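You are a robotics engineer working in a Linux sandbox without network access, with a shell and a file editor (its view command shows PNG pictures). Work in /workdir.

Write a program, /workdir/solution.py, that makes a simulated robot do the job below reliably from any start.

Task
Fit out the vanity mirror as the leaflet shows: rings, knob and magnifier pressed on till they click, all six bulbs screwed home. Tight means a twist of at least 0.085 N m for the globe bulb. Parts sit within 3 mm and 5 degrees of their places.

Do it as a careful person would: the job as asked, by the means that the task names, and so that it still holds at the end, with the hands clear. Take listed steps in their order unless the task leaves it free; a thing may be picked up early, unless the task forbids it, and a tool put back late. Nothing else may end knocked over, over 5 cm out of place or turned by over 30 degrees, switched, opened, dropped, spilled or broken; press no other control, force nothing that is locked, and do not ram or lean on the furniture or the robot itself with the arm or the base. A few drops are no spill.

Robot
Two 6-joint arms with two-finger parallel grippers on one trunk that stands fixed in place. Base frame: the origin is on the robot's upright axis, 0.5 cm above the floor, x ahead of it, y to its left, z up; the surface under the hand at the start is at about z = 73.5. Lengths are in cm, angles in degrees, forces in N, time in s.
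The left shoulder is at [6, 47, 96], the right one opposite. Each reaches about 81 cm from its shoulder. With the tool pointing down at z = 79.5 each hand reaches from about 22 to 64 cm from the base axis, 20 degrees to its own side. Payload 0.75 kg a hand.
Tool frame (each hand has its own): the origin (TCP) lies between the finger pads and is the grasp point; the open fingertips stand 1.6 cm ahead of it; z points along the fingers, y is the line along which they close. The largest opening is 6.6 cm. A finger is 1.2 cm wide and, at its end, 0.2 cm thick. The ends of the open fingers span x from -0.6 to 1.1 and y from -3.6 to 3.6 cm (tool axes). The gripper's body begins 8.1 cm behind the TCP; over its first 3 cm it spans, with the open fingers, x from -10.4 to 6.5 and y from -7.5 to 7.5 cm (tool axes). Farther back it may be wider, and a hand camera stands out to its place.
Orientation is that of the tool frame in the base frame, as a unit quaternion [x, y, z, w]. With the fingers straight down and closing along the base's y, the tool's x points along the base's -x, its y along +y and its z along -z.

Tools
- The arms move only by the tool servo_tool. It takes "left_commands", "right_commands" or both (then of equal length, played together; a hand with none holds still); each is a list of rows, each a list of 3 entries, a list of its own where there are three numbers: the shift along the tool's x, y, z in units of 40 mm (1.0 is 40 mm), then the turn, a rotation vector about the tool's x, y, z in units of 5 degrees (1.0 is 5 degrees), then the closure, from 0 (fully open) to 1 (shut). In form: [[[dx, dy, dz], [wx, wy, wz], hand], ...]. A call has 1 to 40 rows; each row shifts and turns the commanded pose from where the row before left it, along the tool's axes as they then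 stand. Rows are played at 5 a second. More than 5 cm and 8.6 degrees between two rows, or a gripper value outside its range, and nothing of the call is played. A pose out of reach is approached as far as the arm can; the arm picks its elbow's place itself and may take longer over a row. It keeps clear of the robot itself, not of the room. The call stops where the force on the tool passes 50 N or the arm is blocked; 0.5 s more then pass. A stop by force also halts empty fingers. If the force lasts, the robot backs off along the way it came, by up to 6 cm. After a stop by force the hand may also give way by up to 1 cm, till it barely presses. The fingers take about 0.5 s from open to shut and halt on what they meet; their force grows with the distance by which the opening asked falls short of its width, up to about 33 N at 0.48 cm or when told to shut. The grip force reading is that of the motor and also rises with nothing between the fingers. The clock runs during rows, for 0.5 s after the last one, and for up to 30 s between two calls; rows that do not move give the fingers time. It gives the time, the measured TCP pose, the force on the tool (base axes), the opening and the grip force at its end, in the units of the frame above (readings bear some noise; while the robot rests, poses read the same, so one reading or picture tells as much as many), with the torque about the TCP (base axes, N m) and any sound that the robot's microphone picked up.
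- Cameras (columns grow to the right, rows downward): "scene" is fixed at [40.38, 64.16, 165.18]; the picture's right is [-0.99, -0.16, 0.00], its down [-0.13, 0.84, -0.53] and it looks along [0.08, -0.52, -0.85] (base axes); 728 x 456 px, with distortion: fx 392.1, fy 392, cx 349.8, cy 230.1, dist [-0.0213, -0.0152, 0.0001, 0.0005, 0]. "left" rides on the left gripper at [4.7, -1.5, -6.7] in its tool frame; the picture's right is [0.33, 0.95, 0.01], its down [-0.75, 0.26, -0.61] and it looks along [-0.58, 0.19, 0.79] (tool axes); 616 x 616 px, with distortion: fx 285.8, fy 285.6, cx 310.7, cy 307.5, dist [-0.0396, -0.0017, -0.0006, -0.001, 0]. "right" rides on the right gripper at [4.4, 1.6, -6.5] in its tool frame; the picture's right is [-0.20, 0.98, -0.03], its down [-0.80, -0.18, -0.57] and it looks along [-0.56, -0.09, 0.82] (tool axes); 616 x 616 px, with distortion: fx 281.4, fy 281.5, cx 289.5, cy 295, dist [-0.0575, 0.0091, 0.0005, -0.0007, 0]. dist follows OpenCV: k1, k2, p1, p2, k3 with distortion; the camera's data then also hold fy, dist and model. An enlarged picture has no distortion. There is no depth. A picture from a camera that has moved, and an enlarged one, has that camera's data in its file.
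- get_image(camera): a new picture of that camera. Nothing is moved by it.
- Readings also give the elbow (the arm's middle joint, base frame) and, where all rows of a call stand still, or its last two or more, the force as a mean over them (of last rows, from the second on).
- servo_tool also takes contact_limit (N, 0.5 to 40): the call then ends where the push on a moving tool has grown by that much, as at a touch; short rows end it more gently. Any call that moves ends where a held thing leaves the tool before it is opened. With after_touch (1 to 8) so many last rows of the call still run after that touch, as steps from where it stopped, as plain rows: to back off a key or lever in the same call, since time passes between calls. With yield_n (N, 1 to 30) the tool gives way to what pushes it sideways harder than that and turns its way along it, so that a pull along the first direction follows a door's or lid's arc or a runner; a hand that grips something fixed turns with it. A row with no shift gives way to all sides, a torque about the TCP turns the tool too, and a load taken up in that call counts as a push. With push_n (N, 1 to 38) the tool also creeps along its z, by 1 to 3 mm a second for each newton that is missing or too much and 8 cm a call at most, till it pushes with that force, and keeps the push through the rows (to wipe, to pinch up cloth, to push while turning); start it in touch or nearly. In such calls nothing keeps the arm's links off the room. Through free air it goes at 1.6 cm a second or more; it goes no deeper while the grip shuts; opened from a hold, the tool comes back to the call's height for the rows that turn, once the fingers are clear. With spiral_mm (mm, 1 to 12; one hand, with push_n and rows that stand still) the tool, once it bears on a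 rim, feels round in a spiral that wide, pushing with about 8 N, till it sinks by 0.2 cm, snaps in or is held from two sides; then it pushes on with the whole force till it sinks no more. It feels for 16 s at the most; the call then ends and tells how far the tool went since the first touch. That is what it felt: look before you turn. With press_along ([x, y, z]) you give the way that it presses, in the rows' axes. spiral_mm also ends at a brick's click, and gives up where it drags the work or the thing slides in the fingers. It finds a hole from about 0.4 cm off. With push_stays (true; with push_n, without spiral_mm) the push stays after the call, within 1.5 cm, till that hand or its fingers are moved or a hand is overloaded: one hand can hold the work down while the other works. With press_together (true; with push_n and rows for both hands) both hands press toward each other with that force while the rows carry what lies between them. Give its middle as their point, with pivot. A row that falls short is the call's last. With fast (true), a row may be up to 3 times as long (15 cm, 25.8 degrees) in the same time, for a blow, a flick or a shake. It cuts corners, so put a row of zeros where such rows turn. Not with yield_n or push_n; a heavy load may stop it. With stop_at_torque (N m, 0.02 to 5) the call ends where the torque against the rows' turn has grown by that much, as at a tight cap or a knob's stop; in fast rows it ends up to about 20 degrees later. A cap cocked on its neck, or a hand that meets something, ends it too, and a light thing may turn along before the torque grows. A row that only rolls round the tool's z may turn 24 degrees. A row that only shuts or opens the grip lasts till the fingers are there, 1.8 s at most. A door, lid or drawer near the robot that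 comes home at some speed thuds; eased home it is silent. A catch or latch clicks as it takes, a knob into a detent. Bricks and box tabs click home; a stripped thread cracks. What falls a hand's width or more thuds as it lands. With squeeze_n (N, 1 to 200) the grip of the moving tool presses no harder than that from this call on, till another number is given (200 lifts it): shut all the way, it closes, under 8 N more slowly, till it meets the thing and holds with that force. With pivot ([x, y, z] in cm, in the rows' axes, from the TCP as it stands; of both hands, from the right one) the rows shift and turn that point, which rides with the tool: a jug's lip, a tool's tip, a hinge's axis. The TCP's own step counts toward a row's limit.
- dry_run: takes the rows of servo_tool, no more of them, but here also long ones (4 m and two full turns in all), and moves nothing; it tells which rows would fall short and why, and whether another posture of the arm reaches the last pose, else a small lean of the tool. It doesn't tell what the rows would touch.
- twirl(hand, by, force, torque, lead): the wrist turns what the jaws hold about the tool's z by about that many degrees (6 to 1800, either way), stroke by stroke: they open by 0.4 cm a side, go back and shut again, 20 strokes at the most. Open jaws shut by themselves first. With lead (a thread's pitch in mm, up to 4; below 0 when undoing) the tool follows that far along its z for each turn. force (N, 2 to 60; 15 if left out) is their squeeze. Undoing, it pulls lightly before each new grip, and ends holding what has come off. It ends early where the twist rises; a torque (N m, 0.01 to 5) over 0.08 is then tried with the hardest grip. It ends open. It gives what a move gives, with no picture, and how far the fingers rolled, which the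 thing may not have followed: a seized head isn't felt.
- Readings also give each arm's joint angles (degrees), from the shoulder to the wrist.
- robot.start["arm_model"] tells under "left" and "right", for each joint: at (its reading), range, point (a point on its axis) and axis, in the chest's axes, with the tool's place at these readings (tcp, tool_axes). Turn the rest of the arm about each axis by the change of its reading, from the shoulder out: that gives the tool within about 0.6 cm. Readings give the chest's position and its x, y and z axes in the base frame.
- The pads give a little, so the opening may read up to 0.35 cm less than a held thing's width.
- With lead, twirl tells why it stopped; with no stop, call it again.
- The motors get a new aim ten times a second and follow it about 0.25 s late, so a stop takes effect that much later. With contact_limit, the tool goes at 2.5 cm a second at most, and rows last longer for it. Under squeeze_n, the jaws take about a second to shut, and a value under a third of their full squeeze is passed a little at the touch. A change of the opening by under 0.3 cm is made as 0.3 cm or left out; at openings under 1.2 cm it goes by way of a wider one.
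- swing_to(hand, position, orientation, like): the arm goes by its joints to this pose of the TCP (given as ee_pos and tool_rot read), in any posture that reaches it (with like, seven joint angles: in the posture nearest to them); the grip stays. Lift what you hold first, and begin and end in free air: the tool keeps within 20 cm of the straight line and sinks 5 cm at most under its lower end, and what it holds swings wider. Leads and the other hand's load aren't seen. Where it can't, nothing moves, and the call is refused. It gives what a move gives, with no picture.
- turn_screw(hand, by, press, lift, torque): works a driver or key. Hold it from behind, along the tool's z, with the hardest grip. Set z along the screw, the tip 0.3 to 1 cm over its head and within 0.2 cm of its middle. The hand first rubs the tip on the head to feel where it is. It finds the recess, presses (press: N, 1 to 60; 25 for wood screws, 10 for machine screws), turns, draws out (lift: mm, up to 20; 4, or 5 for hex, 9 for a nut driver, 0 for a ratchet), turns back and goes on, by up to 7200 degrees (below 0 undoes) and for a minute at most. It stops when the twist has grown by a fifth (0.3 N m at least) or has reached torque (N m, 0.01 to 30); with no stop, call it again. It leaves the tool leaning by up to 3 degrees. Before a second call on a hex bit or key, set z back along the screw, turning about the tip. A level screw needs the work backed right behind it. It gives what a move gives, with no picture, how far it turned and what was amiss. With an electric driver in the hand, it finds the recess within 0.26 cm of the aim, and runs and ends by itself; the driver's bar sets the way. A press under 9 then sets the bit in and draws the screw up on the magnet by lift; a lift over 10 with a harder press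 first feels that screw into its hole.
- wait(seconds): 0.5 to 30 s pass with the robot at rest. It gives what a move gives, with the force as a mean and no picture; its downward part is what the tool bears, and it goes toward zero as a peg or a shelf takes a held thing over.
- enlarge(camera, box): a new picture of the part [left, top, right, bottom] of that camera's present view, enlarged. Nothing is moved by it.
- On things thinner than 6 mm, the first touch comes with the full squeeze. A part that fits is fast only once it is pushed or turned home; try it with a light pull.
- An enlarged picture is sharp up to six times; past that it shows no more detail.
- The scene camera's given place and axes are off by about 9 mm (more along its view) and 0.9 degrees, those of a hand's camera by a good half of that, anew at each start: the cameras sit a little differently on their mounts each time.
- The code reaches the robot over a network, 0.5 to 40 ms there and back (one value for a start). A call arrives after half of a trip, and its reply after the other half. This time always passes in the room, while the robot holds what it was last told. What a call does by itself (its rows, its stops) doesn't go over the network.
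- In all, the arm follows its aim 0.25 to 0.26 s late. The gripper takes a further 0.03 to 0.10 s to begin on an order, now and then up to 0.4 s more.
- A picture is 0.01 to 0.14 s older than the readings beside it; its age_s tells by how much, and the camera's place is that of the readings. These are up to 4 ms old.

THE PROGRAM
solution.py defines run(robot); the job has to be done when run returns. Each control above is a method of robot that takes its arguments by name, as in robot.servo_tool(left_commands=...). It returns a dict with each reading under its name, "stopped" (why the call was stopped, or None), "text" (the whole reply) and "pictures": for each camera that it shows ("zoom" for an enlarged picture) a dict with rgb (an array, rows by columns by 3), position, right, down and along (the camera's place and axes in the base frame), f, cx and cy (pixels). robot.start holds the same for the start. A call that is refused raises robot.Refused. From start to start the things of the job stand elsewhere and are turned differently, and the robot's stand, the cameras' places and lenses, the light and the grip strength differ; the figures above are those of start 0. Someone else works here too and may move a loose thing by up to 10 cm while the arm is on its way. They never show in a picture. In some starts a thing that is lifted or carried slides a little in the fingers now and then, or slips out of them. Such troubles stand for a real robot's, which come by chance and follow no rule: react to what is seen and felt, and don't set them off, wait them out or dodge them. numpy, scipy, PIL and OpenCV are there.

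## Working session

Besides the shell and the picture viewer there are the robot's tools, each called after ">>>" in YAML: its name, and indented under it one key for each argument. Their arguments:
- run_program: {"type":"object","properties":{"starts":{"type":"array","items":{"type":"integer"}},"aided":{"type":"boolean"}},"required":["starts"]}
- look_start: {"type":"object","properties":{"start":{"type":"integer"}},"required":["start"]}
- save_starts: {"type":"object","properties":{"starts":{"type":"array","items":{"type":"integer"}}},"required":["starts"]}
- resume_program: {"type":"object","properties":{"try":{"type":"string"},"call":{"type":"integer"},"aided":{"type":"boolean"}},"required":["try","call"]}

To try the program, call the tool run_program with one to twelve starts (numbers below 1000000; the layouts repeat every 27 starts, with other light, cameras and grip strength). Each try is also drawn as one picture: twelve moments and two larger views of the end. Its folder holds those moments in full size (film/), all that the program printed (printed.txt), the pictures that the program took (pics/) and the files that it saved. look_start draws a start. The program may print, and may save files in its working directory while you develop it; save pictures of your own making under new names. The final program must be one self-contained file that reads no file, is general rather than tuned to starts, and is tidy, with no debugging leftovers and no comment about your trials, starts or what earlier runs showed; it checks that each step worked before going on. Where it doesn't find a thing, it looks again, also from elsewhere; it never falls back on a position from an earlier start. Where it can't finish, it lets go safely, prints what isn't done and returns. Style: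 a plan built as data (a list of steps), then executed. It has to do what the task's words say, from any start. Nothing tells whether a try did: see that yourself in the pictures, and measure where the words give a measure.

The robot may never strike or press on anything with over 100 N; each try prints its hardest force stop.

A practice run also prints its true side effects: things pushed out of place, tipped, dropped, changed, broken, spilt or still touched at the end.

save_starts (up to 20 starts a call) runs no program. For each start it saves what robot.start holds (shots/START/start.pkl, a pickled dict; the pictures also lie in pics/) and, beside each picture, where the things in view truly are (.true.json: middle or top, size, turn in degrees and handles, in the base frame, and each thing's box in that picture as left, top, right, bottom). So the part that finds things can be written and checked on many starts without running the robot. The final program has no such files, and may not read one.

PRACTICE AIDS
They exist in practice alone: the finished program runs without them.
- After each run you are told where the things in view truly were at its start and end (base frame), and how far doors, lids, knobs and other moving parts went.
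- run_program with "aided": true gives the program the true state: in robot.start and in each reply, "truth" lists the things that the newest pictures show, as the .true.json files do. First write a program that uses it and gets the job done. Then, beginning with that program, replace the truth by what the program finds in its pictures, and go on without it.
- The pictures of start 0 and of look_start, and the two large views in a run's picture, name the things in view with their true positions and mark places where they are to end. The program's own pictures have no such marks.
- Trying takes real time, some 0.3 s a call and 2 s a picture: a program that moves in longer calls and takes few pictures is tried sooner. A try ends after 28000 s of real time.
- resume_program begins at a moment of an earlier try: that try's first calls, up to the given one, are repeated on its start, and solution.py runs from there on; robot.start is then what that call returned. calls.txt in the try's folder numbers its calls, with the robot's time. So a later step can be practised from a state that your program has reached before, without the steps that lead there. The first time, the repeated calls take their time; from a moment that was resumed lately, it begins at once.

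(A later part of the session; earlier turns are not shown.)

>>> run_program:
  starts: [270,271,278,291,273,292,285,272,274,276,293,275]
  aided: true

```text
start 270: the program ran to its end; ended at 2182 s after 1195 calls; force stops 0; side effects: none; picture: runs/035_start270/film.png
truly, at the start (base frame, cm): vanity mirror middle [52.8, 6.6, 75.6], turned -102.0 degrees; trim ring middle [57.7, -17.9, 74.1], turned -90.0 degrees; trim ring middle [45.6, -36.5, 74.1], turned -11.0 degrees; trim ring middle [43.1, -25.7, 74.1], turned 157.0 degrees; trim ring middle [53.0, -21.4, 74.1], turned -124.0 degrees; trim ring middle [39.3, -32.5, 74.1], turned -60.0 degrees; trim ring middle [55.7, -27.3, 74.1], turned -63.0 degrees; globe bulb middle [72.5, 27.7, 75.0], turned 75.0 degrees; globe bulb middle [53.5, 43.1, 75.0], turned 165.0 degrees; globe bulb middle [64.2, 41.3, 75.7], turned -164.0 degrees; globe bulb middle [70.6, 38.1, 75.0], turned 17.0 degrees; globe bulb middle [46.0, 49.3, 75.0], turned 26.0 degrees; globe bulb middle [42.8, 35.9, 75.0], turned 141.0 degrees; dimmer knob middle [55.4, -37.0, 74.3], turned 28.0 degrees; magnifying mirror middle [63.7, -22.7, 74.2], turned 172.0 degrees; bulb rack middle [56.0, 32.2, 74.5], turned 86.0 degrees
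truly, at the end (base frame, cm): vanity mirror middle [51.4, 5.3, 75.6], turned -111.0 degrees; trim ring middle [47.7, -5.7, 76.7], turned 141.0 degrees; trim ring middle [64.0, 12.9, 76.7], turned 137.0 degrees; trim ring middle [48.1, 19.0, 76.7], turned -15.0 degrees; trim ring middle [39.7, -2.6, 76.7], turned -23.0 degrees; trim ring middle [56.0, 15.9, 76.7], turned 49.0 degrees; globe bulb middle [48.1, 19.0, 79.3], turned -30.0 degrees; globe bulb middle [64.0, 12.9, 79.3], turned -20.0 degrees; globe bulb middle [56.0, 15.9, 79.3], turned -16.0 degrees; globe bulb middle [47.7, -5.7, 79.3], turned 70.0 degrees; globe bulb middle [39.7, -2.6, 79.3], turned 87.0 degrees; dimmer knob middle [40.6, 5.2, 76.9], turned -161.0 degrees; magnifying mirror middle [43.3, 12.2, 76.8], turned 135.0 degrees; bulb rack middle [56.0, 32.2, 74.5], turned 86.0 degrees
Setback: the ring sits askew
Setback: the ring sits badly in the fingers
The mirror is fitted out.
calls 1195 pics 230 t 2182 cpu 92

start 271: the program ran to its end; ended at 2552 s after 1472 calls; force stops 1, the hardest at 50 N; side effects: none; picture: runs/035_start271/film.png
truly, at the start (base frame, cm): 
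truly, at the end (base frame, cm): vanity mirror middle [51.9, 2.4, 76.7], turned 88.0 degrees; trim ring middle [51.9, 14.0, 77.9], turned 70.0 degrees; trim ring middle [43.4, 14.3, 77.9], turned -130.0 degrees; trim ring middle [60.4, 13.6, 77.9], turned -51.0 degrees; trim ring middle [42.4, -8.8, 77.9], turned -63.0 degrees; trim ring middle [50.9, -9.2, 77.9], turned -119.0 degrees; trim ring middle [59.4, -9.6, 77.9], turned -35.0 degrees; globe bulb middle [50.9, -9.2, 80.5], turned -152.0 degrees; globe bulb middle [43.4, 14.3, 80.5], turned -15.0 degrees; globe bulb middle [51.9, 14.0, 80.5], turned -28.0 degrees; globe bulb middle [42.4, -8.8, 80.5], turned 90.0 degrees; globe bulb middle [60.4, 13.6, 80.5], turned 3.0 degrees; globe bulb middle [59.4, -9.6, 80.5], turned 165.0 degrees; dimmer knob middle [62.1, 5.9, 78.1], turned -53.0 degrees; magnifying mirror middle [61.8, -1.6, 78.0], turned 16.0 degrees; bulb rack middle [46.6, 31.3, 75.7], turned 89.0 degrees
Setback: the knob is no longer where it was
Setback: the ring sits badly in the fingers
Setback: the fingers missed the ring
Setback: the ring is no longer where it was
Setback: the fingers missed the ring
Setback: the bulb sits badly in the fingers
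The mirror is fitted out.
calls 1472 pics 342 t 2552 cpu 133

start 278: the program ran to its end; ended at 1619 s after 899 calls; force stops 0; side effects: none; picture: runs/035_start278/film.png
truly, at the start (base frame, cm): vanity mirror middle [45.7, 7.4, 76.9], turned -87.0 degrees; trim ring middle [69.3, -22.5, 75.5], turned 160.0 degrees; trim ring middle [50.0, -16.1, 75.5], turned 26.0 degrees; trim ring middle [37.2, -13.8, 75.5], turned 145.0 degrees; trim ring middle [63.8, -19.9, 75.5], turned -163.0 degrees; trim ring middle [46.0, -30.9, 75.5], turned 158.0 degrees; trim ring middle [32.7, -27.9, 75.5], turned -20.0 degrees; globe bulb middle [68.5, 33.5, 76.4], turned 12.0 degrees; globe bulb middle [29.6, 27.3, 76.4], turned 115.0 degrees; globe bulb middle [35.3, 52.4, 76.4], turned 87.0 degrees; globe bulb middle [58.6, 47.4, 76.4], turned -69.0 degrees; globe bulb middle [31.1, 38.6, 76.3], turned -8.0 degrees; globe bulb middle [29.5, 44.0, 76.4], turned 137.0 degrees; dimmer knob middle [28.3, 5.5, 75.7], turned -116.0 degrees; magnifying mirror middle [64.1, 6.6, 75.6], turned -77.0 degrees; bulb rack middle [44.1, 35.9, 75.9], turned -89.0 degrees
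truly, at the end (base frame, cm): vanity mirror middle [44.5, 7.7, 76.9], turned -89.0 degrees; trim ring middle [36.2, 19.1, 78.1], turned -109.0 degrees; trim ring middle [45.2, -3.9, 78.1], turned -76.0 degrees; trim ring middle [44.7, 19.3, 78.1], turned -75.0 degrees; trim ring middle [53.7, -3.7, 78.1], turned 73.0 degrees; trim ring middle [53.2, 19.5, 78.1], turned -65.0 degrees; globe bulb middle [44.7, 19.3, 80.7], turned -14.0 degrees; globe bulb middle [36.7, -4.1, 80.7], turned 105.0 degrees; globe bulb middle [53.7, -3.7, 80.7], turned 39.0 degrees; globe bulb middle [53.2, 19.5, 80.7], turned -30.0 degrees; globe bulb middle [36.2, 19.1, 80.7], turned -15.0 degrees; globe bulb middle [45.2, -3.9, 80.7], turned 89.0 degrees; magnifying mirror middle [34.4, 10.9, 78.2], turned -45.0 degrees; bulb rack middle [44.1, 35.9, 75.9], turned -89.0 degrees
The mirror is fitted out.
calls 899 pics 160 t 1619 cpu 58

start 291: the program ran to its end; ended at 2087 s after 1050 calls; force stops 0; side effects: none; picture: runs/035_start291/film.png
truly, at the start (base frame, cm): vanity mirror middle [50.9, -2.1, 75.8], turned -8.0 degrees; trim ring middle [30.8, -22.7, 74.4], turned 22.0 degrees; trim ring middle [45.2, -36.7, 74.4], turned 76.0 degrees; trim ring middle [61.4, -27.3, 74.4], turned 29.0 degrees; trim ring middle [67.7, -35.6, 74.4], turned -56.0 degrees; trim ring middle [34.8, -39.8, 74.4], turned 6.0 degrees; globe bulb middle [62.9, 31.7, 75.3], turned 69.0 degrees; globe bulb middle [35.5, 32.6, 75.4], turned -23.0 degrees; globe bulb middle [64.4, 20.4, 75.3], turned 53.0 degrees; globe bulb middle [59.1, 16.8, 75.3], turned -87.0 degrees; globe bulb middle [56.7, 40.2, 75.3], turned -87.0 degrees; globe bulb middle [32.4, 20.4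, 75.4], turned 92.0 degrees; dimmer knob middle [40.1, -27.8, 74.6], turned -58.0 degrees; magnifying mirror middle [55.3, -26.7, 74.5], turned 105.0 degrees; bulb rack middle [49.0, 25.8, 74.8], turned -96.0 degrees
truly, at the end (base frame, cm): vanity mirror middle [50.7, -2.8, 75.8], turned -12.0 degrees; trim ring middle [62.2, -4.6, 77.0], turned -125.0 degrees; trim ring middle [63.9, 3.7, 77.0], turned 41.0 degrees; trim ring middle [39.5, 0.1, 77.0], turned 101.0 degrees; trim ring middle [37.8, -8.3, 77.0], turned 158.0 degrees; trim ring middle [60.5, -12.9, 77.0], turned -31.0 degrees; trim ring middle [41.2, 8.4, 77.0], turned -87.0 degrees; globe bulb middle [37.8, -8.3, 79.6], turned 104.0 degrees; globe bulb middle [62.2, -4.6, 79.6], turned 56.0 degrees; globe bulb middle [39.5, 0.1, 79.6], turned 104.0 degrees; globe bulb middle [41.2, 8.4, 79.6], turned -32.0 degrees; globe bulb middle [63.9, 3.7, 79.7], turned 129.0 degrees; globe bulb middle [60.5, -12.9, 79.6], turned 177.0 degrees; dimmer knob middle [52.6, -13.4, 77.2], turned -152.0 degrees; magnifying mirror middle [45.3, -11.9, 77.1], turned 117.0 degrees; bulb rack middle [49.0, 25.8, 74.8], turned -96.0 degrees
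Setback: the left arm cannot reach that far
The mirror is fitted out.
calls 1050 pics 187 t 2087 cpu 72

start 273: the program ran to its end; ended at 2153 s after 1268 calls; force stops 0; side effects: none; picture: runs/035_start273/film.png
truly, at the start (base frame, cm): vanity mirror middle [48.3, -8.1, 76.1], turned -97.0 degrees; trim ring middle [40.7, -26.0, 74.6], turned 63.0 degrees; trim ring middle [32.6, -28.9, 74.6], turned -176.0 degrees; trim ring middle [56.5, -27.7, 74.6], turned -94.0 degrees; trim ring middle [39.5, -46.1, 74.6], turned -30.0 degrees; trim ring middle [66.0, -24.1, 74.6], turned -138.0 degrees; trim ring middle [63.3, -34.0, 74.6], turned -143.0 degrees; globe bulb middle [68.7, 9.3, 75.5], turned 170.0 degrees; globe bulb middle [76.2, 20.7, 75.6], turned -152.0 degrees; globe bulb middle [46.7, 36.7, 75.5], turned -74.0 degrees; globe bulb middle [34.3, 23.1, 75.6], turned 66.0 degrees; globe bulb middle [41.6, 11.6, 75.5], turned -101.0 degrees; globe bulb middle [63.4, 14.2, 75.6], turned 164.0 degrees; dimmer knob middle [58.9, -36.0, 74.8], turned -62.0 degrees; magnifying mirror middle [56.2, -43.2, 74.7], turned -129.0 degrees; bulb rack middle [52.1, 20.9, 75.0], turned -94.0 degrees
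truly, at the end (base frame, cm): vanity mirror middle [47.8, -8.4, 76.1], turned -100.0 degrees; trim ring middle [54.8, -21.4, 77.2], turned 88.0 degrees; trim ring middle [58.6, 1.5, 77.2], turned 93.0 degrees; trim ring middle [39.6, -23.6, 75.8], turned 52.0 degrees; trim ring middle [50.3, 2.9, 77.2], turned -146.0 degrees; trim ring middle [46.4, -20.0, 77.2], turned -118.0 degrees; globe bulb middle [54.8, -21.4, 79.8], turned -138.0 degrees; globe bulb middle [46.4, -20.0, 79.8], turned -153.0 degrees; globe bulb middle [58.6, 1.5, 79.8], turned -23.0 degrees; globe bulb middle [38.0, -18.5, 79.8], turned 48.0 degrees; globe bulb middle [50.3, 2.9, 79.8], turned -30.0 degrees; globe bulb middle [63.4, 14.2, 75.6], turned 164.0 degrees; dimmer knob middle [37.3, -10.7, 77.4], turned 136.0 degrees; magnifying mirror middle [38.6, -3.3, 77.3], turned -42.0 degrees; bulb rack middle [52.1, 20.9, 75.0], turned -94.0 degrees; folded pink t-shirt middle [58.0, 82.2, 77.0], turned -93.0 degrees
Setback: the magnifier is no longer where it was
Setback: the right arm was stopped: stopped in row 30 (right hand): the held thing left the tool; the commanded pose is now the measured one
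Setback: the ring is no longer where it was
Setback: no ring lies where it can be taken
Setback: no ring lies where it can be taken
Setback: no ring lies where it can be taken
Setback: no ring lies where it can be taken
Setback: no ring lies where it can be taken
Setback: no ring lies where it can be taken
Not done: ring, bulb.
calls 1268 pics 325 t 2153 cpu 150

start 292: the program ran to its end; ended at 1818 s after 1022 calls; force stops 0; side effects: none; picture: runs/035_start292/film.png
truly, at the start (base frame, cm): vanity mirror middle [43.3, -4.1, 75.7], turned -179.0 degrees; trim ring middle [48.5, -21.4, 74.3], turned 25.0 degrees; trim ring middle [35.5, -44.3, 74.3], turned -169.0 degrees; trim ring middle [66.1, -16.2, 74.3], turned -170.0 degrees; trim ring middle [58.5, -39.7, 74.3], turned 5.0 degrees; trim ring middle [43.6, -31.4, 74.3], turned -151.0 degrees; trim ring middle [32.1, -32.4, 74.3], turned 69.0 degrees; globe bulb middle [63.8, 34.4, 75.1], turned 40.0 degrees; globe bulb middle [64.2, 23.0, 75.2], turned 24.0 degrees; globe bulb middle [50.5, 36.4, 75.2], turned -62.0 degrees; globe bulb middle [36.7, 35.4, 75.2], turned 130.0 degrees; globe bulb middle [64.1, -5.5, 75.2], turned -162.0 degrees; globe bulb middle [63.1, 10.3, 75.2], turned 73.0 degrees; dimmer knob middle [39.5, -24.8, 74.5], turned 47.0 degrees; magnifying mirror middle [54.9, -29.5, 74.4], turned -165.0 degrees; bulb rack middle [46.0, 24.2, 74.7], turned -89.0 degrees
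truly, at the end (base frame, cm): vanity mirror middle [42.3, -4.5, 75.7], turned 175.0 degrees; trim ring middle [30.7, -4.0, 76.9], turned 79.0 degrees; trim ring middle [53.8, -6.0, 76.9], turned 61.0 degrees; trim ring middle [31.5, 4.5, 76.9], turned 126.0 degrees; trim ring middle [53.1, -14.4, 76.9], turned -77.0 degrees; trim ring middle [30.0, -12.4, 76.9], turned 130.0 degrees; trim ring middle [54.6, 2.5, 76.9], turned -35.0 degrees; globe bulb middle [54.6, 2.5, 79.5], turned -2.0 degrees; globe bulb middle [30.7, -4.0, 79.5], turned -19.0 degrees; globe bulb middle [30.0, -12.4, 79.5], turned -34.0 degrees; globe bulb middle [53.8, -6.0, 79.5], turned 45.0 degrees; globe bulb middle [53.1, -14.4, 79.5], turned -172.0 degrees; globe bulb middle [31.5, 4.5, 79.5], turned -16.0 degrees; dimmer knob middle [39.2, 5.8, 77.1], turned -65.0 degrees; magnifying mirror middle [46.7, 5.2, 77.0], turned 144.0 degrees; bulb rack middle [46.0, 24.2, 74.7], turned -89.0 degrees
Setback: the fingers missed the ring
Setback: the ring sits badly in the fingers
The mirror is fitted out.
calls 1022 pics 200 t 1818 cpu 77

start 285: the program ran to its end; ended at 1807 s after 908 calls; force stops 0; side effects: none; picture: runs/035_start285/film.png
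truly, at the start (base frame, cm): vanity mirror middle [47.4, -6.7, 75.4], turned 176.0 degrees; trim ring middle [39.9, -32.4, 74.0], turned -167.0 degrees; trim ring middle [45.8, -28.8, 74.0], turned -120.0 degrees; trim ring middle [62.5, -29.6, 74.0], turned -7.0 degrees; trim ring middle [38.1, -38.0, 74.0], turned -120.0 degrees; trim ring middle [54.0, -27.6, 74.0], turned -108.0 degrees; trim ring middle [54.7, -35.3, 74.0], turned 46.0 degrees; globe bulb middle [38.9, 12.5, 74.8], turned -104.0 degrees; globe bulb middle [51.1, 14.0, 74.8], turned -133.0 degrees; globe bulb middle [29.4, 20.8, 74.9], turned -145.0 degrees; globe bulb middle [39.3, 20.3, 75.4], turned 64.0 degrees; globe bulb middle [44.1, 41.4, 74.8], turned -137.0 degrees; globe bulb middle [66.4, 34.6, 74.8], turned 130.0 degrees; dimmer knob middle [30.2, -29.4, 74.2], turned 162.0 degrees; magnifying mirror middle [46.1, -38.8, 74.1], turned -13.0 degrees; bulb rack middle [47.3, 27.5, 74.4], turned -93.0 degrees
truly, at the end (base frame, cm): vanity mirror middle [46.7, -6.8, 75.4], turned 173.0 degrees; trim ring middle [35.1, -5.8, 76.6], turned 96.0 degrees; trim ring middle [34.0, -14.2, 76.6], turned -18.0 degrees; trim ring middle [58.1, -8.7, 76.6], turned 20.0 degrees; trim ring middle [36.2, 2.6, 76.6], turned -169.0 degrees; trim ring middle [57.0, -17.2, 76.6], turned 66.0 degrees; trim ring middle [59.2, -0.3, 76.6], turned -48.0 degrees; globe bulb middle [58.1, -8.7, 79.2], turned 76.0 degrees; globe bulb middle [34.0, -14.2, 79.2], turned -31.0 degrees; globe bulb middle [57.0, -17.2, 79.2], turned -149.0 degrees; globe bulb middle [36.2, 2.6, 79.2], turned 76.0 degrees; globe bulb middle [59.2, -0.3, 79.2], turned 30.0 degrees; globe bulb middle [35.1, -5.8, 79.2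], turned 74.0 degrees; dimmer knob middle [43.9, 3.6, 76.8], turned 39.0 degrees; magnifying mirror middle [51.4, 2.7, 76.7], turned 180.0 degrees; bulb rack middle [47.3, 27.5, 74.4], turned -93.0 degrees
The mirror is fitted out.
calls 908 pics 163 t 1807 cpu 66

start 272: the program ran to its end; ended at 1728 s after 980 calls; force stops 0; side effects: none; picture: runs/035_start272/film.png
truly, at the start (base frame, cm): vanity mirror middle [44.5, 5.1, 75.4], turned -96.0 degrees; trim ring middle [33.6, -28.3, 74.0], turned 1.0 degrees; trim ring middle [52.9, -20.6, 74.0], turned 144.0 degrees; trim ring middle [41.6, -22.2, 74.0], turned -48.0 degrees; trim ring middle [31.2, -23.0, 74.0], turned -98.0 degrees; trim ring middle [39.9, -32.8, 74.0], turned 118.0 degrees; trim ring middle [69.0, -24.3, 74.0], turned 109.0 degrees; globe bulb middle [30.8, 29.9, 74.8], turned 146.0 degrees; globe bulb middle [61.6, 49.2, 74.8], turned -34.0 degrees; globe bulb middle [38.5, 47.7, 74.8], turned -25.0 degrees; globe bulb middle [54.2, 23.7, 75.4], turned 11.0 degrees; globe bulb middle [62.5, 35.4, 74.8], turned 134.0 degrees; globe bulb middle [45.2, 25.6, 75.6], turned 160.0 degrees; dimmer knob middle [32.6, -12.9, 74.2], turned 141.0 degrees; magnifying mirror middle [53.6, -36.4, 74.1], turned 36.0 degrees; bulb rack middle [45.6, 33.9, 74.4], turned -95.0 degrees
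truly, at the end (base frame, cm): vanity mirror middle [43.6, 5.8, 75.4], turned -96.0 degrees; trim ring middle [45.2, 17.3, 76.6], turned 3.0 degrees; trim ring middle [51.4, -6.6, 76.6], turned -176.0 degrees; trim ring middle [34.5, -4.9, 76.6], turned -2.0 degrees; trim ring middle [53.6, 16.5, 76.6], turned 163.0 degrees; trim ring middle [42.9, -5.8, 76.6], turned -151.0 degrees; trim ring middle [36.7, 18.2, 76.6], turned 28.0 degrees; globe bulb middle [34.5, -4.9, 79.2], turned 109.0 degrees; globe bulb middle [51.4, -6.6, 79.2], turned 11.0 degrees; globe bulb middle [42.9, -5.8, 79.2], turned 89.0 degrees; globe bulb middle [36.7, 18.2, 79.2], turned -15.0 degrees; globe bulb middle [53.6, 16.5, 79.2], turned -11.0 degrees; globe bulb middle [45.2, 17.3, 79.2], turned 114.0 degrees; dimmer knob middle [33.2, 2.8, 76.8], turned 145.0 degrees; magnifying mirror middle [33.9, 10.3, 76.7], turned -162.0 degrees; bulb rack middle [45.6, 33.9, 74.4], turned -95.0 degrees
Setback: the ring sits badly in the fingers
The mirror is fitted out.
calls 980 pics 197 t 1728 cpu 74

start 274: the program ran to its end; ended at 1712 s after 978 calls; force stops 0; side effects: none; picture: runs/035_start274/film.png
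truly, at the start (base frame, cm): vanity mirror middle [47.1, 2.8, 76.2], turned -87.0 degrees; trim ring middle [46.9, -30.6, 74.7], turned 22.0 degrees; trim ring middle [57.2, -27.4, 74.7], turned 124.0 degrees; trim ring middle [52.7, -38.5, 74.7], turned 117.0 degrees; trim ring middle [65.6, -32.5, 74.7], turned 66.0 degrees; trim ring middle [36.5, -38.5, 74.7], turned 114.0 degrees; trim ring middle [30.8, -14.4, 74.7], turned -14.0 degrees; globe bulb middle [60.7, 22.2, 75.7], turned 89.0 degrees; globe bulb middle [50.4, 22.7, 75.6], turned 85.0 degrees; globe bulb middle [65.5, 32.9, 75.6], turned -30.0 degrees; globe bulb middle [44.8, 41.1, 75.7], turned -138.0 degrees; globe bulb middle [66.6, 11.5, 75.6], turned -8.0 degrees; globe bulb middle [30.6, 28.5, 75.6], turned -170.0 degrees; dimmer knob middle [33.4, -21.8, 75.0], turned 163.0 degrees; magnifying mirror middle [46.9, -20.4, 74.8], turned -26.0 degrees; bulb rack middle [45.7, 30.8, 75.1], turned 93.0 degrees
truly, at the end (base frame, cm): vanity mirror middle [45.5, 3.2, 76.2], turned -92.0 degrees; trim ring middle [54.0, -8.8, 77.4], turned -133.0 degrees; trim ring middle [37.0, -8.1, 77.4], turned 72.0 degrees; trim ring middle [45.5, -8.4, 77.4], turned 97.0 degrees; trim ring middle [46.5, 14.8, 77.4], turned 78.0 degrees; trim ring middle [38.0, 15.1, 77.4], turned -71.0 degrees; trim ring middle [55.0, 14.4, 77.4], turned -4.0 degrees; globe bulb middle [38.0, 15.1, 80.0], turned 0.0 degrees; globe bulb middle [54.0, -8.8, 80.0], turned 177.0 degrees; globe bulb middle [46.5, 14.8, 80.0], turned -30.0 degrees; globe bulb middle [55.0, 14.4, 80.0], turned -32.0 degrees; globe bulb middle [45.5, -8.4, 80.0], turned 26.0 degrees; globe bulb middle [37.0, -8.1, 80.0], turned 71.0 degrees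; dimmer knob middle [35.4, -0.4, 77.6], turned -23.0 degrees; magnifying mirror middle [35.7, 7.1, 77.5], turned 149.0 degrees; bulb rack middle [45.7, 30.8, 75.1], turned 93.0 degrees
Setback: the knob is no longer where it was
Setback: no ring lies where it can be taken
The mirror is fitted out.
calls 978 pics 201 t 1712 cpu 81

start 276: the program ran to its end; ended at 1485 s after 825 calls; force stops 0; side effects: none; picture: runs/035_start276/film.png
truly, at the start (base frame, cm): vanity mirror middle [44.7, 4.1, 76.5], turned -83.0 degrees; trim ring middle [65.9, -8.1, 75.1], turned -158.0 degrees; trim ring middle [47.5, -33.3, 75.1], turned 174.0 degrees; trim ring middle [58.5, -17.8, 75.1], turned 6.0 degrees; trim ring middle [49.3, -17.4, 75.1], turned -103.0 degrees; trim ring middle [57.3, -26.7, 75.1], turned 111.0 degrees; trim ring middle [38.9, -19.8, 75.1], turned 80.0 degrees; globe bulb middle [47.6, 44.5, 76.0], turned 31.0 degrees; globe bulb middle [62.5, 29.0, 76.0], turned -161.0 degrees; globe bulb middle [28.1, 38.9, 76.0], turned 155.0 degrees; globe bulb middle [40.9, 42.9, 75.9], turned -90.0 degrees; globe bulb middle [25.6, 15.0, 76.0], turned -53.0 degrees; globe bulb middle [54.7, 45.8, 76.0], turned 80.0 degrees; dimmer knob middle [32.0, -27.6, 75.3], turned -109.0 degrees; magnifying mirror middle [35.1, -33.1, 75.2], turned -46.0 degrees; bulb rack middle [41.3, 31.1, 75.5], turned -83.0 degrees
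truly, at the end (base frame, cm): vanity mirror middle [44.1, 4.1, 76.5], turned -83.0 degrees; trim ring middle [54.5, -6.3, 77.7], turned -114.0 degrees; trim ring middle [43.2, 15.7, 77.7], turned -29.0 degrees; trim ring middle [34.8, 14.6, 77.7], turned 63.0 degrees; trim ring middle [37.6, -8.4, 77.7], turned 1.0 degrees; trim ring middle [51.7, 16.7, 77.7], turned 143.0 degrees; trim ring middle [46.1, -7.3, 77.7], turned -129.0 degrees; globe bulb middle [46.1, -7.3, 80.3], turned 59.0 degrees; globe bulb middle [37.6, -8.4, 80.3], turned 90.0 degrees; globe bulb middle [54.5, -6.3, 80.3], turned 32.0 degrees; globe bulb middle [43.2, 15.7, 80.3], turned 0.0 degrees; globe bulb middle [34.8, 14.6, 80.3], turned 149.0 degrees; globe bulb middle [51.7, 16.7, 80.3], turned -29.0 degrees; dimmer knob middle [34.7, -1.1, 77.9], turned -48.0 degrees; magnifying mirror middle [33.8, 6.4, 77.8], turned 105.0 degrees; bulb rack middle [41.3, 31.1, 75.5], turned -83.0 degrees
The mirror is fitted out.
calls 825 pics 151 t 1485 cpu 54

start 293: the program ran to its end; ended at 2038 s after 1077 calls; force stops 0; side effects: none; picture: runs/035_start293/film.png
truly, at the start (base frame, cm): vanity mirror middle [48.3, 4.7, 75.7], turned -179.0 degrees; trim ring middle [65.6, -25.0, 74.2], turned 138.0 degrees; trim ring middle [50.1, -40.7, 74.2], turned -125.0 degrees; trim ring middle [52.1, -19.8, 74.2], turned 132.0 degrees; trim ring middle [43.5, -22.6, 74.2], turned -7.0 degrees; trim ring middle [71.0, -18.8, 74.2], turned 18.0 degrees; trim ring middle [60.6, -33.0, 74.2], turned 46.0 degrees; globe bulb middle [62.4, 25.8, 75.2], turned 55.0 degrees; globe bulb middle [45.1, 36.7, 76.4], turned 33.0 degrees; globe bulb middle [31.8, 31.7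, 75.2], turned -97.0 degrees; globe bulb middle [44.6, 25.8, 77.3], turned 160.0 degrees; globe bulb middle [35.8, 37.9, 75.1], turned 149.0 degrees; globe bulb middle [62.7, 34.9, 75.1], turned 32.0 degrees; dimmer knob middle [46.2, -32.4, 74.4], turned -95.0 degrees; magnifying mirror middle [57.8, -25.4, 74.3], turned -33.0 degrees; bulb rack middle [44.8, 29.2, 74.6], turned -94.0 degrees
truly, at the end (base frame, cm): vanity mirror middle [47.8, 5.1, 75.7], turned 180.0 degrees; trim ring middle [36.2, 4.6, 76.8], turned -178.0 degrees; trim ring middle [59.3, -4.0, 76.8], turned 51.0 degrees; trim ring middle [59.4, 13.0, 76.8], turned 64.0 degrees; trim ring middle [59.4, 4.5, 76.8], turned -113.0 degrees; trim ring middle [36.2, 13.1, 76.8], turned 37.0 degrees; trim ring middle [36.1, -3.9, 76.8], turned 176.0 degrees; globe bulb middle [36.2, 13.1, 79.5], turned 90.0 degrees; globe bulb middle [59.3, -4.0, 79.5], turned 93.0 degrees; globe bulb middle [36.2, 4.6, 79.5], turned 90.0 degrees; globe bulb middle [59.4, 4.5, 79.5], turned -29.0 degrees; globe bulb middle [59.4, 13.0, 79.5], turned 11.0 degrees; globe bulb middle [36.1, -3.9, 79.5], turned 104.0 degrees; dimmer knob middle [43.8, 15.1, 77.1], turned -128.0 degrees; magnifying mirror middle [51.3, 15.0, 76.9], turned -49.0 degrees; bulb rack middle [44.8, 29.3, 74.6], turned -94.0 degrees
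The mirror is fitted out.
calls 1077 pics 196 t 2038 cpu 67

start 275: the program ran to its end; ended at 1711 s after 969 calls; force stops 0; side effects: none; picture: runs/035_start275/film.png
truly, at the start (base frame, cm): vanity mirror middle [43.3, 13.4, 77.0], turned 5.0 degrees; trim ring middle [56.1, -9.0, 75.5], turned 125.0 degrees; trim ring middle [49.4, -20.0, 75.5], turned -72.0 degrees; trim ring middle [43.6, -22.4, 75.5], turned 108.0 degrees; trim ring middle [39.5, -15.9, 75.5], turned -101.0 degrees; trim ring middle [56.8, -17.2, 75.5], turned 20.0 degrees; trim ring middle [62.6, -28.1, 75.5], turned 81.0 degrees; globe bulb middle [27.6, 36.9, 76.5], turned -155.0 degrees; globe bulb middle [28.9, 53.4, 76.4], turned 122.0 degrees; globe bulb middle [64.0, 37.9, 76.4], turned -141.0 degrees; globe bulb middle [37.4, 31.0, 76.4], turned -102.0 degrees; globe bulb middle [44.8, 53.6, 76.5], turned -49.0 degrees; globe bulb middle [64.9, 32.3, 76.4], turned 170.0 degrees; dimmer knob middle [46.6, -28.7, 75.7], turned -113.0 degrees; magnifying mirror middle [40.8, -4.6, 75.6], turned -50.0 degrees; bulb rack middle [42.6, 39.6, 75.9], turned -89.0 degrees
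truly, at the end (base frame, cm): vanity mirror middle [42.7, 14.2, 77.0], turned 3.0 degrees; trim ring middle [31.0, 14.0, 78.1], turned 170.0 degrees; trim ring middle [31.5, 5.5, 78.1], turned 108.0 degrees; trim ring middle [54.2, 15.4, 78.1], turned 150.0 degrees; trim ring middle [54.7, 6.9, 78.1], turned 41.0 degrees; trim ring middle [30.5, 22.5, 78.1], turned 99.0 degrees; trim ring middle [53.7, 23.9, 78.1], turned 55.0 degrees; globe bulb middle [31.0, 14.0, 80.8], turned -62.0 degrees; globe bulb middle [54.7, 6.9, 80.8], turned 120.0 degrees; globe bulb middle [54.2, 15.4, 80.8], turned -15.0 degrees; globe bulb middle [30.5, 22.5, 80.8], turned -17.0 degrees; globe bulb middle [31.5, 5.5, 80.8], turned -57.0 degrees; globe bulb middle [53.7, 23.9, 80.8], turned -13.0 degrees; dimmer knob middle [47.2, 4.4, 78.4], turned 64.0 degrees; magnifying mirror middle [39.7, 4.0, 78.2], turned 99.0 degrees; bulb rack middle [42.6, 39.6, 75.9], turned -89.0 degrees
Setback: the ring is no longer where it was
The mirror is fitted out.
calls 969 pics 188 t 1711 cpu 77
```

View /workdir/runs/035_start273/film.png

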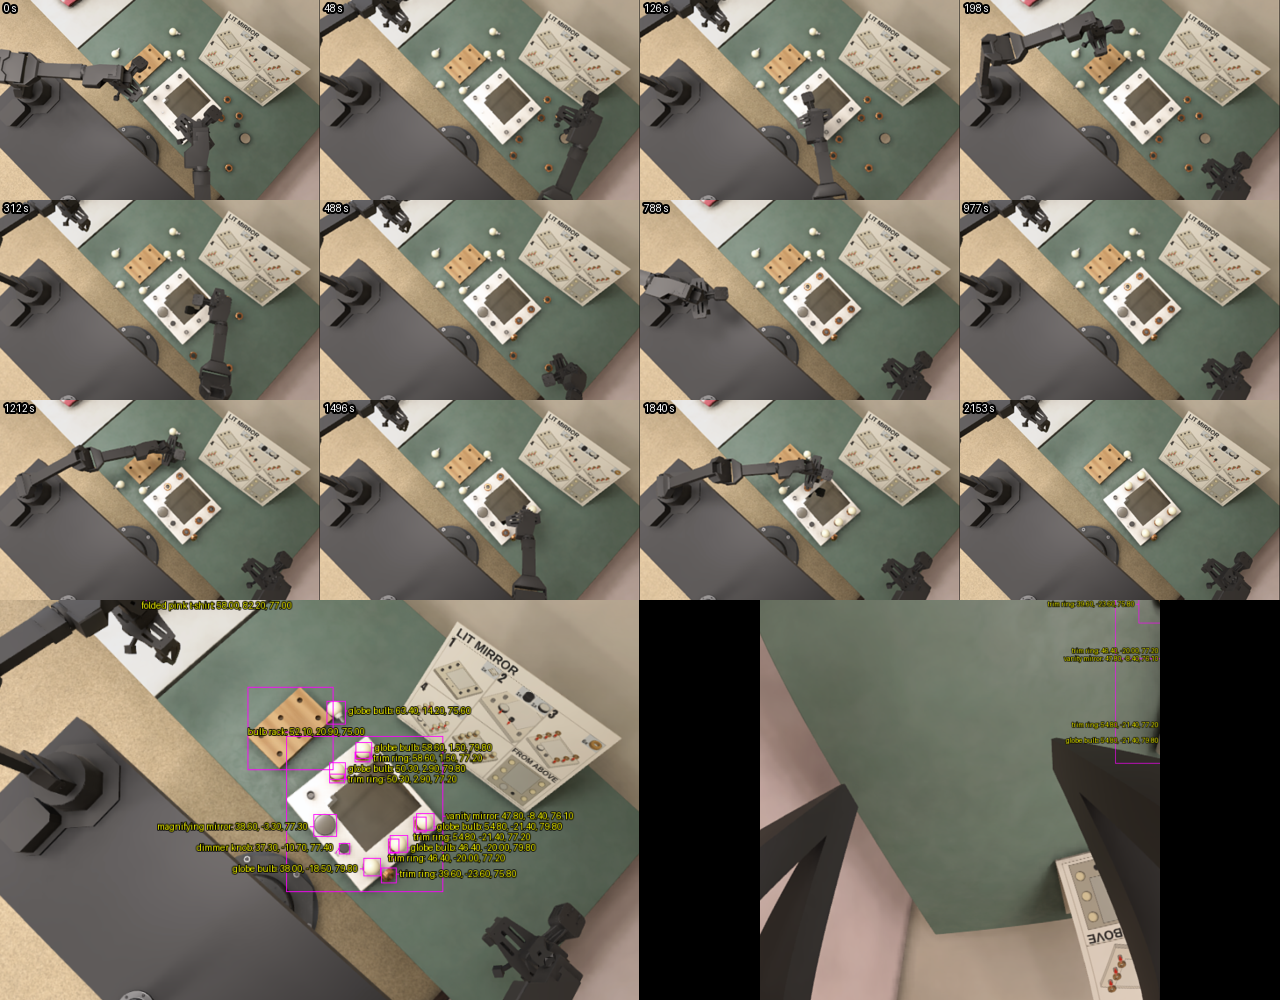

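```bash
cd /workdir; cat tmp/an.py; cat tmp/v1.py; cat tmp/v2.py; grep -n "left the tool" runs/035_start273/calls.txt | cut -c1-200
```

```text
exec(open('/workdir/tmp/off.py').read())
exec(open('/workdir/exp/help.py').read())
class Log:
    def __init__(s,run):
        d=run if '/' in run else (glob.glob(f'/workdir/runs/{run}')+sorted(glob.glob(f'/workdir/runs/{run}*')))[0]; s.dir=d
        s.L=pickle.load(open(d+'/log.pkl','rb')); s.calls={e['n']:e for e in s.L if e['call'] not in('note','start')}
    def notes(s,tag): return [(i,e) for i,e in enumerate(s.L) if e.get('tag')==tag]
    def bench(s,st): return rebuild(st)
    def view(s,B,n):
        e=s.calls[n]; hand=e['kw']['camera']; a=[x for x in B.arms if x.hand==hand][0]; pic=list(unpack(e['r'])['pictures'].values())[0]
        r=next(s.calls[k]['r'] for k in range(n,0,-1) if hand+'_ee_pos' in s.calls[k]['r']); a.clicked=False; a.read(r)
        a.q=refined(hand,a.q,camera_pose(pic)@a.given_mount.inverse(),.02); v=HandView(pic,a); v.place(); v.truth=e['r'].get('truth'); return v
    def lastpic(s,n): return next(k for k in range(n,0,-1) if s.calls[k]['call'] in('get_image','enlarge'))
    def nextpic(s,n): return next(k for k in range(n+1,10**4) if s.calls[k]['call'] in('get_image','enlarge'))
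    def show(s,lo=0,hi=1e9,fits=False):
        depth=0; last=(0,0,0,0); m0=0
        for e in s.L:
            if e['call']=='start' or not lo<=e['n']<=hi: continue
            if e['call']!='note':
                r=e['r']
                if r.get('stopped') or r.get('heard'): print('     ',e['n'],r.get('stopped'),r.get('heard'))
                continue
            t=e['tag']; a=e.get('args'); R=e.get('result')
            if t[0]=='!': print(e['n'],t,e['error'][:50]) if t[1:] not in('carry_out','pick','put_on') else 0
            elif t=='>carry_out': print(e['n'],'==',a[1][1],a[1][2][:2],'t',round(e['t']))
            elif t=='<best_move': print(e['n'],'move',f'{R[1]:.1f}',R[2],R[3][2][2],'lean',round(float(lean_of(P_(R[3][2])@P_(R[4])))),'relay' if R[5] else '',R[5][2] if R[5] else '')
            elif t=='<fit_pose': last=R; fits and print('      fit',f'{R[2]:.2f}',R[3])
            elif t=='<locate': print(e['n'],' locate',f'{last[2]:.2f}',P_(a[2][2]).step_to(P_(R)))
            elif t=='>measure_load': before=part_(a[1][4])
            elif t=='<measure_load': print(e['n'],' load',f'{last[2]:.2f}',last[3],before.pose.step_to(part_(a[1][4]).pose),f'w{a[1][6]:.2f}')
            elif t=='>follow_mirror': m0=e['state']['cal'][44:]; k0=0
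            elif t=='<follow_mirror' and lo<e['n']: print(e['n'],' mirror',R,f'{last[2]:.2f}',last[3],e['state']['cal'][44:]-m0)
            elif t in('<bulb_height','<tighten'): print(e['n'],' ',t[1:],round(R,3),f'{last[2]:.2f}')
            elif t=='<screwing_pose': print(e['n'],' screw',R[0][1],'lean',round(math.degrees(math.acos(-R[1][2,2]))),R[2])
            elif t in('>press','>put_on','>lay_down','>recover'): print(e['n'],' ',t[1:])
if __name__=='__main__' and len(sys.argv)>1 and 'NOSHOW' not in globals():
    G=Log(sys.argv[1]); G.show(*map(int,sys.argv[2:4]))
NOSHOW=1
exec(open('/workdir/tmp/an.py').read())
# draw mirror + load model over pictures:  v1.py run n n n
G=Log(sys.argv[1]); ims=[]
for n in map(int,sys.argv[2:]):
    st=[e for e in G.L if e['call']=='note' and e.get('state') and e['n']==n]; st=st[min(1,len(st)-1)] if st else next(e for e in G.L if e['call']=='note' and e.get('state') and e['n']>=n)
    B=G.bench(st['state']); v=G.view(B,n); B.hide(v,v.arm.carried()); im=bgr(v); drawfit(im,v,B.mirror_contours,B.mirror); v.place()
    if v.arm.load: drawfit(im,v,v.arm.load.kind.contours,v.arm.carried().pose,(255,0,0))
    for p in B.loose: drawfit(im,v,p.kind.contours,p.pose,(255,0,255))
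    ims.append(im)
montage(ims,'tmp/m0.png',3 if len(ims)>4 else 2,.75 if len(ims)>4 else 1,sys.argv[2:])
NOSHOW=1
exec(open('/workdir/tmp/an.py').read())
# crops around the load: v2.py run:n ...
ims=[];Gs={}
for a in sys.argv[1:]:
    run,n=a.split(':'); n=int(n); G=Gs[run]=Gs.get(run) or Log(run); n=G.lastpic(n)
    st=[e for e in G.L if e['call']=='note' and e.get('state') and e['n']==n and e['tag'][0]=='<'][:3][-1]
    B=G.bench(st['state']); v=G.view(B,n); B.hide(v,v.arm.carried()); c=v.project(v.arm.pose([.4,0,1.8])).astype(int); s=2.2; h=110
    im=cv2.resize(bgr(v),None,fx=s,fy=s,interpolation=cv2.INTER_CUBIC); pr=v.project; 
    def dr(P,col): dots(im,(pr(P)+.5)*s-.5,col,1)
    dr(B.mirror(gather(v,B.mirror,B.mirror_contours(v,B.mirror))[0]),(0,0,255)); v.place()
    for peg,r in((THIN_PEG,.3),(THICK_PEG,.45)): dr(B.mirror(peg+lathe((r,0),(r-.1,1),count=12)),(0,255,0))
    if v.arm.load: P=v.arm.carried().pose; dr(P(gather(v,P,v.arm.load.kind.contours(v,P))[0]),(255,128,0))
    ims.append(im[max(int((c[1]-h)*s),0):int((c[1]+h)*s),int((c[0]-h)*s):int((c[0]+h)*s)])
montage(ims,'tmp/m0.png',3,1,sys.argv[1:])
```

```bash
cd /workdir && python tmp/an.py 035_start273 0 2000 | grep -n -B32 -A14 "left the tool" | cut -c1-170 | head -70
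```

```text
53-190  mirror True 0.86 406 [ 0.01  0.   -0.    0.04]
54-190  locate 1.00 [0.04 0.12 0.02 0.   0.   0.  ]
55-195  load 0.93 129 [ 0.01  0.   -0.03  0.14  0.19  0.01] w3.63
56-195   put_on
57-199  mirror True 0.92 242 [-0.   -0.02 -0.   -0.04]
58-199  load 0.96 133 [-0.01 -0.    0.01 -0.05 -0.11  0.02] w3.63
59-201  mirror True 0.84 159 [-0.01 -0.    0.   -0.  ]
60-201  load 0.96 133 [ 0.    0.   -0.   -0.    0.1  -0.02] w3.63
61-204  mirror True 0.99 120 [ 0.01  0.   -0.    0.02]
62-204  load 0.81 114 [ 0.    0.   -0.    0.03 -0.11 -0.  ] w3.63
63-206   press
64-210  mirror True 0.85 363 [-0.04 -0.02 -0.01 -0.02]
65-      218 None snap
66-220 == ring [11.6  0.5] t 338
67-220 move 0.7 right [ 63.   -34.    73.83] lean 0  
68-225  locate 0.98 [0.21 0.16 0.01 0.   0.   0.  ]
69-230  load 0.94 129 [ 0.03  0.01 -0.03  0.07  0.03  0.03] w3.55
70-230   put_on
71-235  mirror True 0.92 302 [0.01 0.02 0.   0.01]
72-235  load 0.98 134 [ 0.   -0.01  0.    0.13  0.2  -0.02] w3.55
73-237  mirror True 0.87 259 [-0. -0.  0.  0.]
74-237  load 0.96 131 [-0.    0.   -0.   -0.16 -0.12 -0.02] w3.55
75-240  mirror True 0.84 182 [-0.    0.01  0.   -0.05]
76-240  load 0.88 120 [ 0.    0.   -0.   -0.07  0.13  0.04] w3.55
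77-242   press
78-246  mirror True 0.81 335 [ 0.01  0.02 -0.   -0.  ]
79-      253 None snap
80-255 == ring [11.6 -8. ] t 383
81-255 move 0.7 right [ 56.   -27.5   73.83] lean 0  
82-260  locate 1.00 [ 0.31 -0.    0.04  0.    0.    0.  ]
83-265  load 0.95 132 [-0.    0.    0.01  0.06 -0.09 -0.02] w3.55
84-265   put_on
85:      266 stopped in row 30 (right hand): the held thing left the tool; the commanded pose is now the measured one None
86-266 !travel the right arm was stopped: stopped in row 30 (righ
87-266   recover
88-315  mirror True 0.98 492 [-0.01 -0.02  0.    0.06]
89-315  mirror True 0.99 429 [ 0.05  0.03 -0.    0.02]
90-315  mirror True 0.94 487 [-0.01 -0.   -0.   -0.03]
91-315  mirror True 0.98 413 [-0.   -0.01 -0.   -0.  ]
92-315  mirror True 0.97 594 [-0.01 -0.01 -0.   -0.02]
93-315 == ring [11.6 -8. ] t 469
94-315 move 0.9 right [ 39.5  -46.    73.83] lean 10  
95-320  locate 0.92 [-0.04  0.01  0.03  0.    0.    0.  ]
96-325  load 1.00 142 [ 0.03  0.   -0.    0.21  0.05 -0.1 ] w3.53
97-325   put_on
98-331  mirror True 0.94 115 [0. 0. 0. 0.]
99-331  load 0.93 132 [ 0.    0.   -0.   -0.1  -0.01  0.  ] w3.53
--
214-812  locate 1.00 [ 0.02  0.05 -0.01  5.44 -2.93 -0.59]
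215-812 move 27.1 left [68.55 10.79 75.89] lean 40 relay [46.98 -4.31 78.54]
216-818  locate 0.98 [0.01 0.03 0.01 0.5  2.68 0.93]
217-823  load 0.80 34 [-0.2  -0.01  0.08  0.6  -0.56 -0.38] w3.74
218-823   lay_down
219-828  load 0.55 30 [-0.    0.01  0.01  0.   -0.05  0.2 ] w3.72
220-831 move 4.9 right [47.02 -4.46 78.54] lean 30  
221-840  locate 0.95 [-0.1   0.07 -0.14 -1.52 -0.58  1.09]
222-845  load 0.89 92 [ 0.    0.04  0.09 -0.94  0.39 -0.57] w3.74
223-845   put_on
224-850  mirror True 0.84 435 [-0.   -0.01  0.   -0.01]
225-850  load 0.85 81 [ 0.01 -0.01 -0.02  0.44 -0.48  0.49] w3.74
226-853  mirror True 0.85 395 [-0.01 -0.    0.    0.02]
227-853  load 0.75 79 [-0.    0.    0.    0.12  0.79  0.19] w3.74
228-857  mirror True 0.77 332 [-0.01 -0.01  0.    0.03]
229-857  load 0.86 88 [-0.   -0.   -0.    0.01 -0.04 -0.03] w3.74
230-859  mirror True 0.88 363 [ 0.   -0.    0.   -0.02]
231-859  load 0.81 88 [ 0.    0.01 -0.    0.18 -0.13 -0.07] w3.74
232-863  mirror True 0.84 371 [-0.  0. -0. -0.]
233-863  load 0.86 88 [ 0.   -0.   -0.   -0.72 -0.77 -0.61] w3.74
234-866  mirror True 0.85 392 [ 0.  0. -0. -0.]
235-866  load 0.77 81 [-0.   -0.    0.   -0.5   0.68 -0.04] w3.74
```

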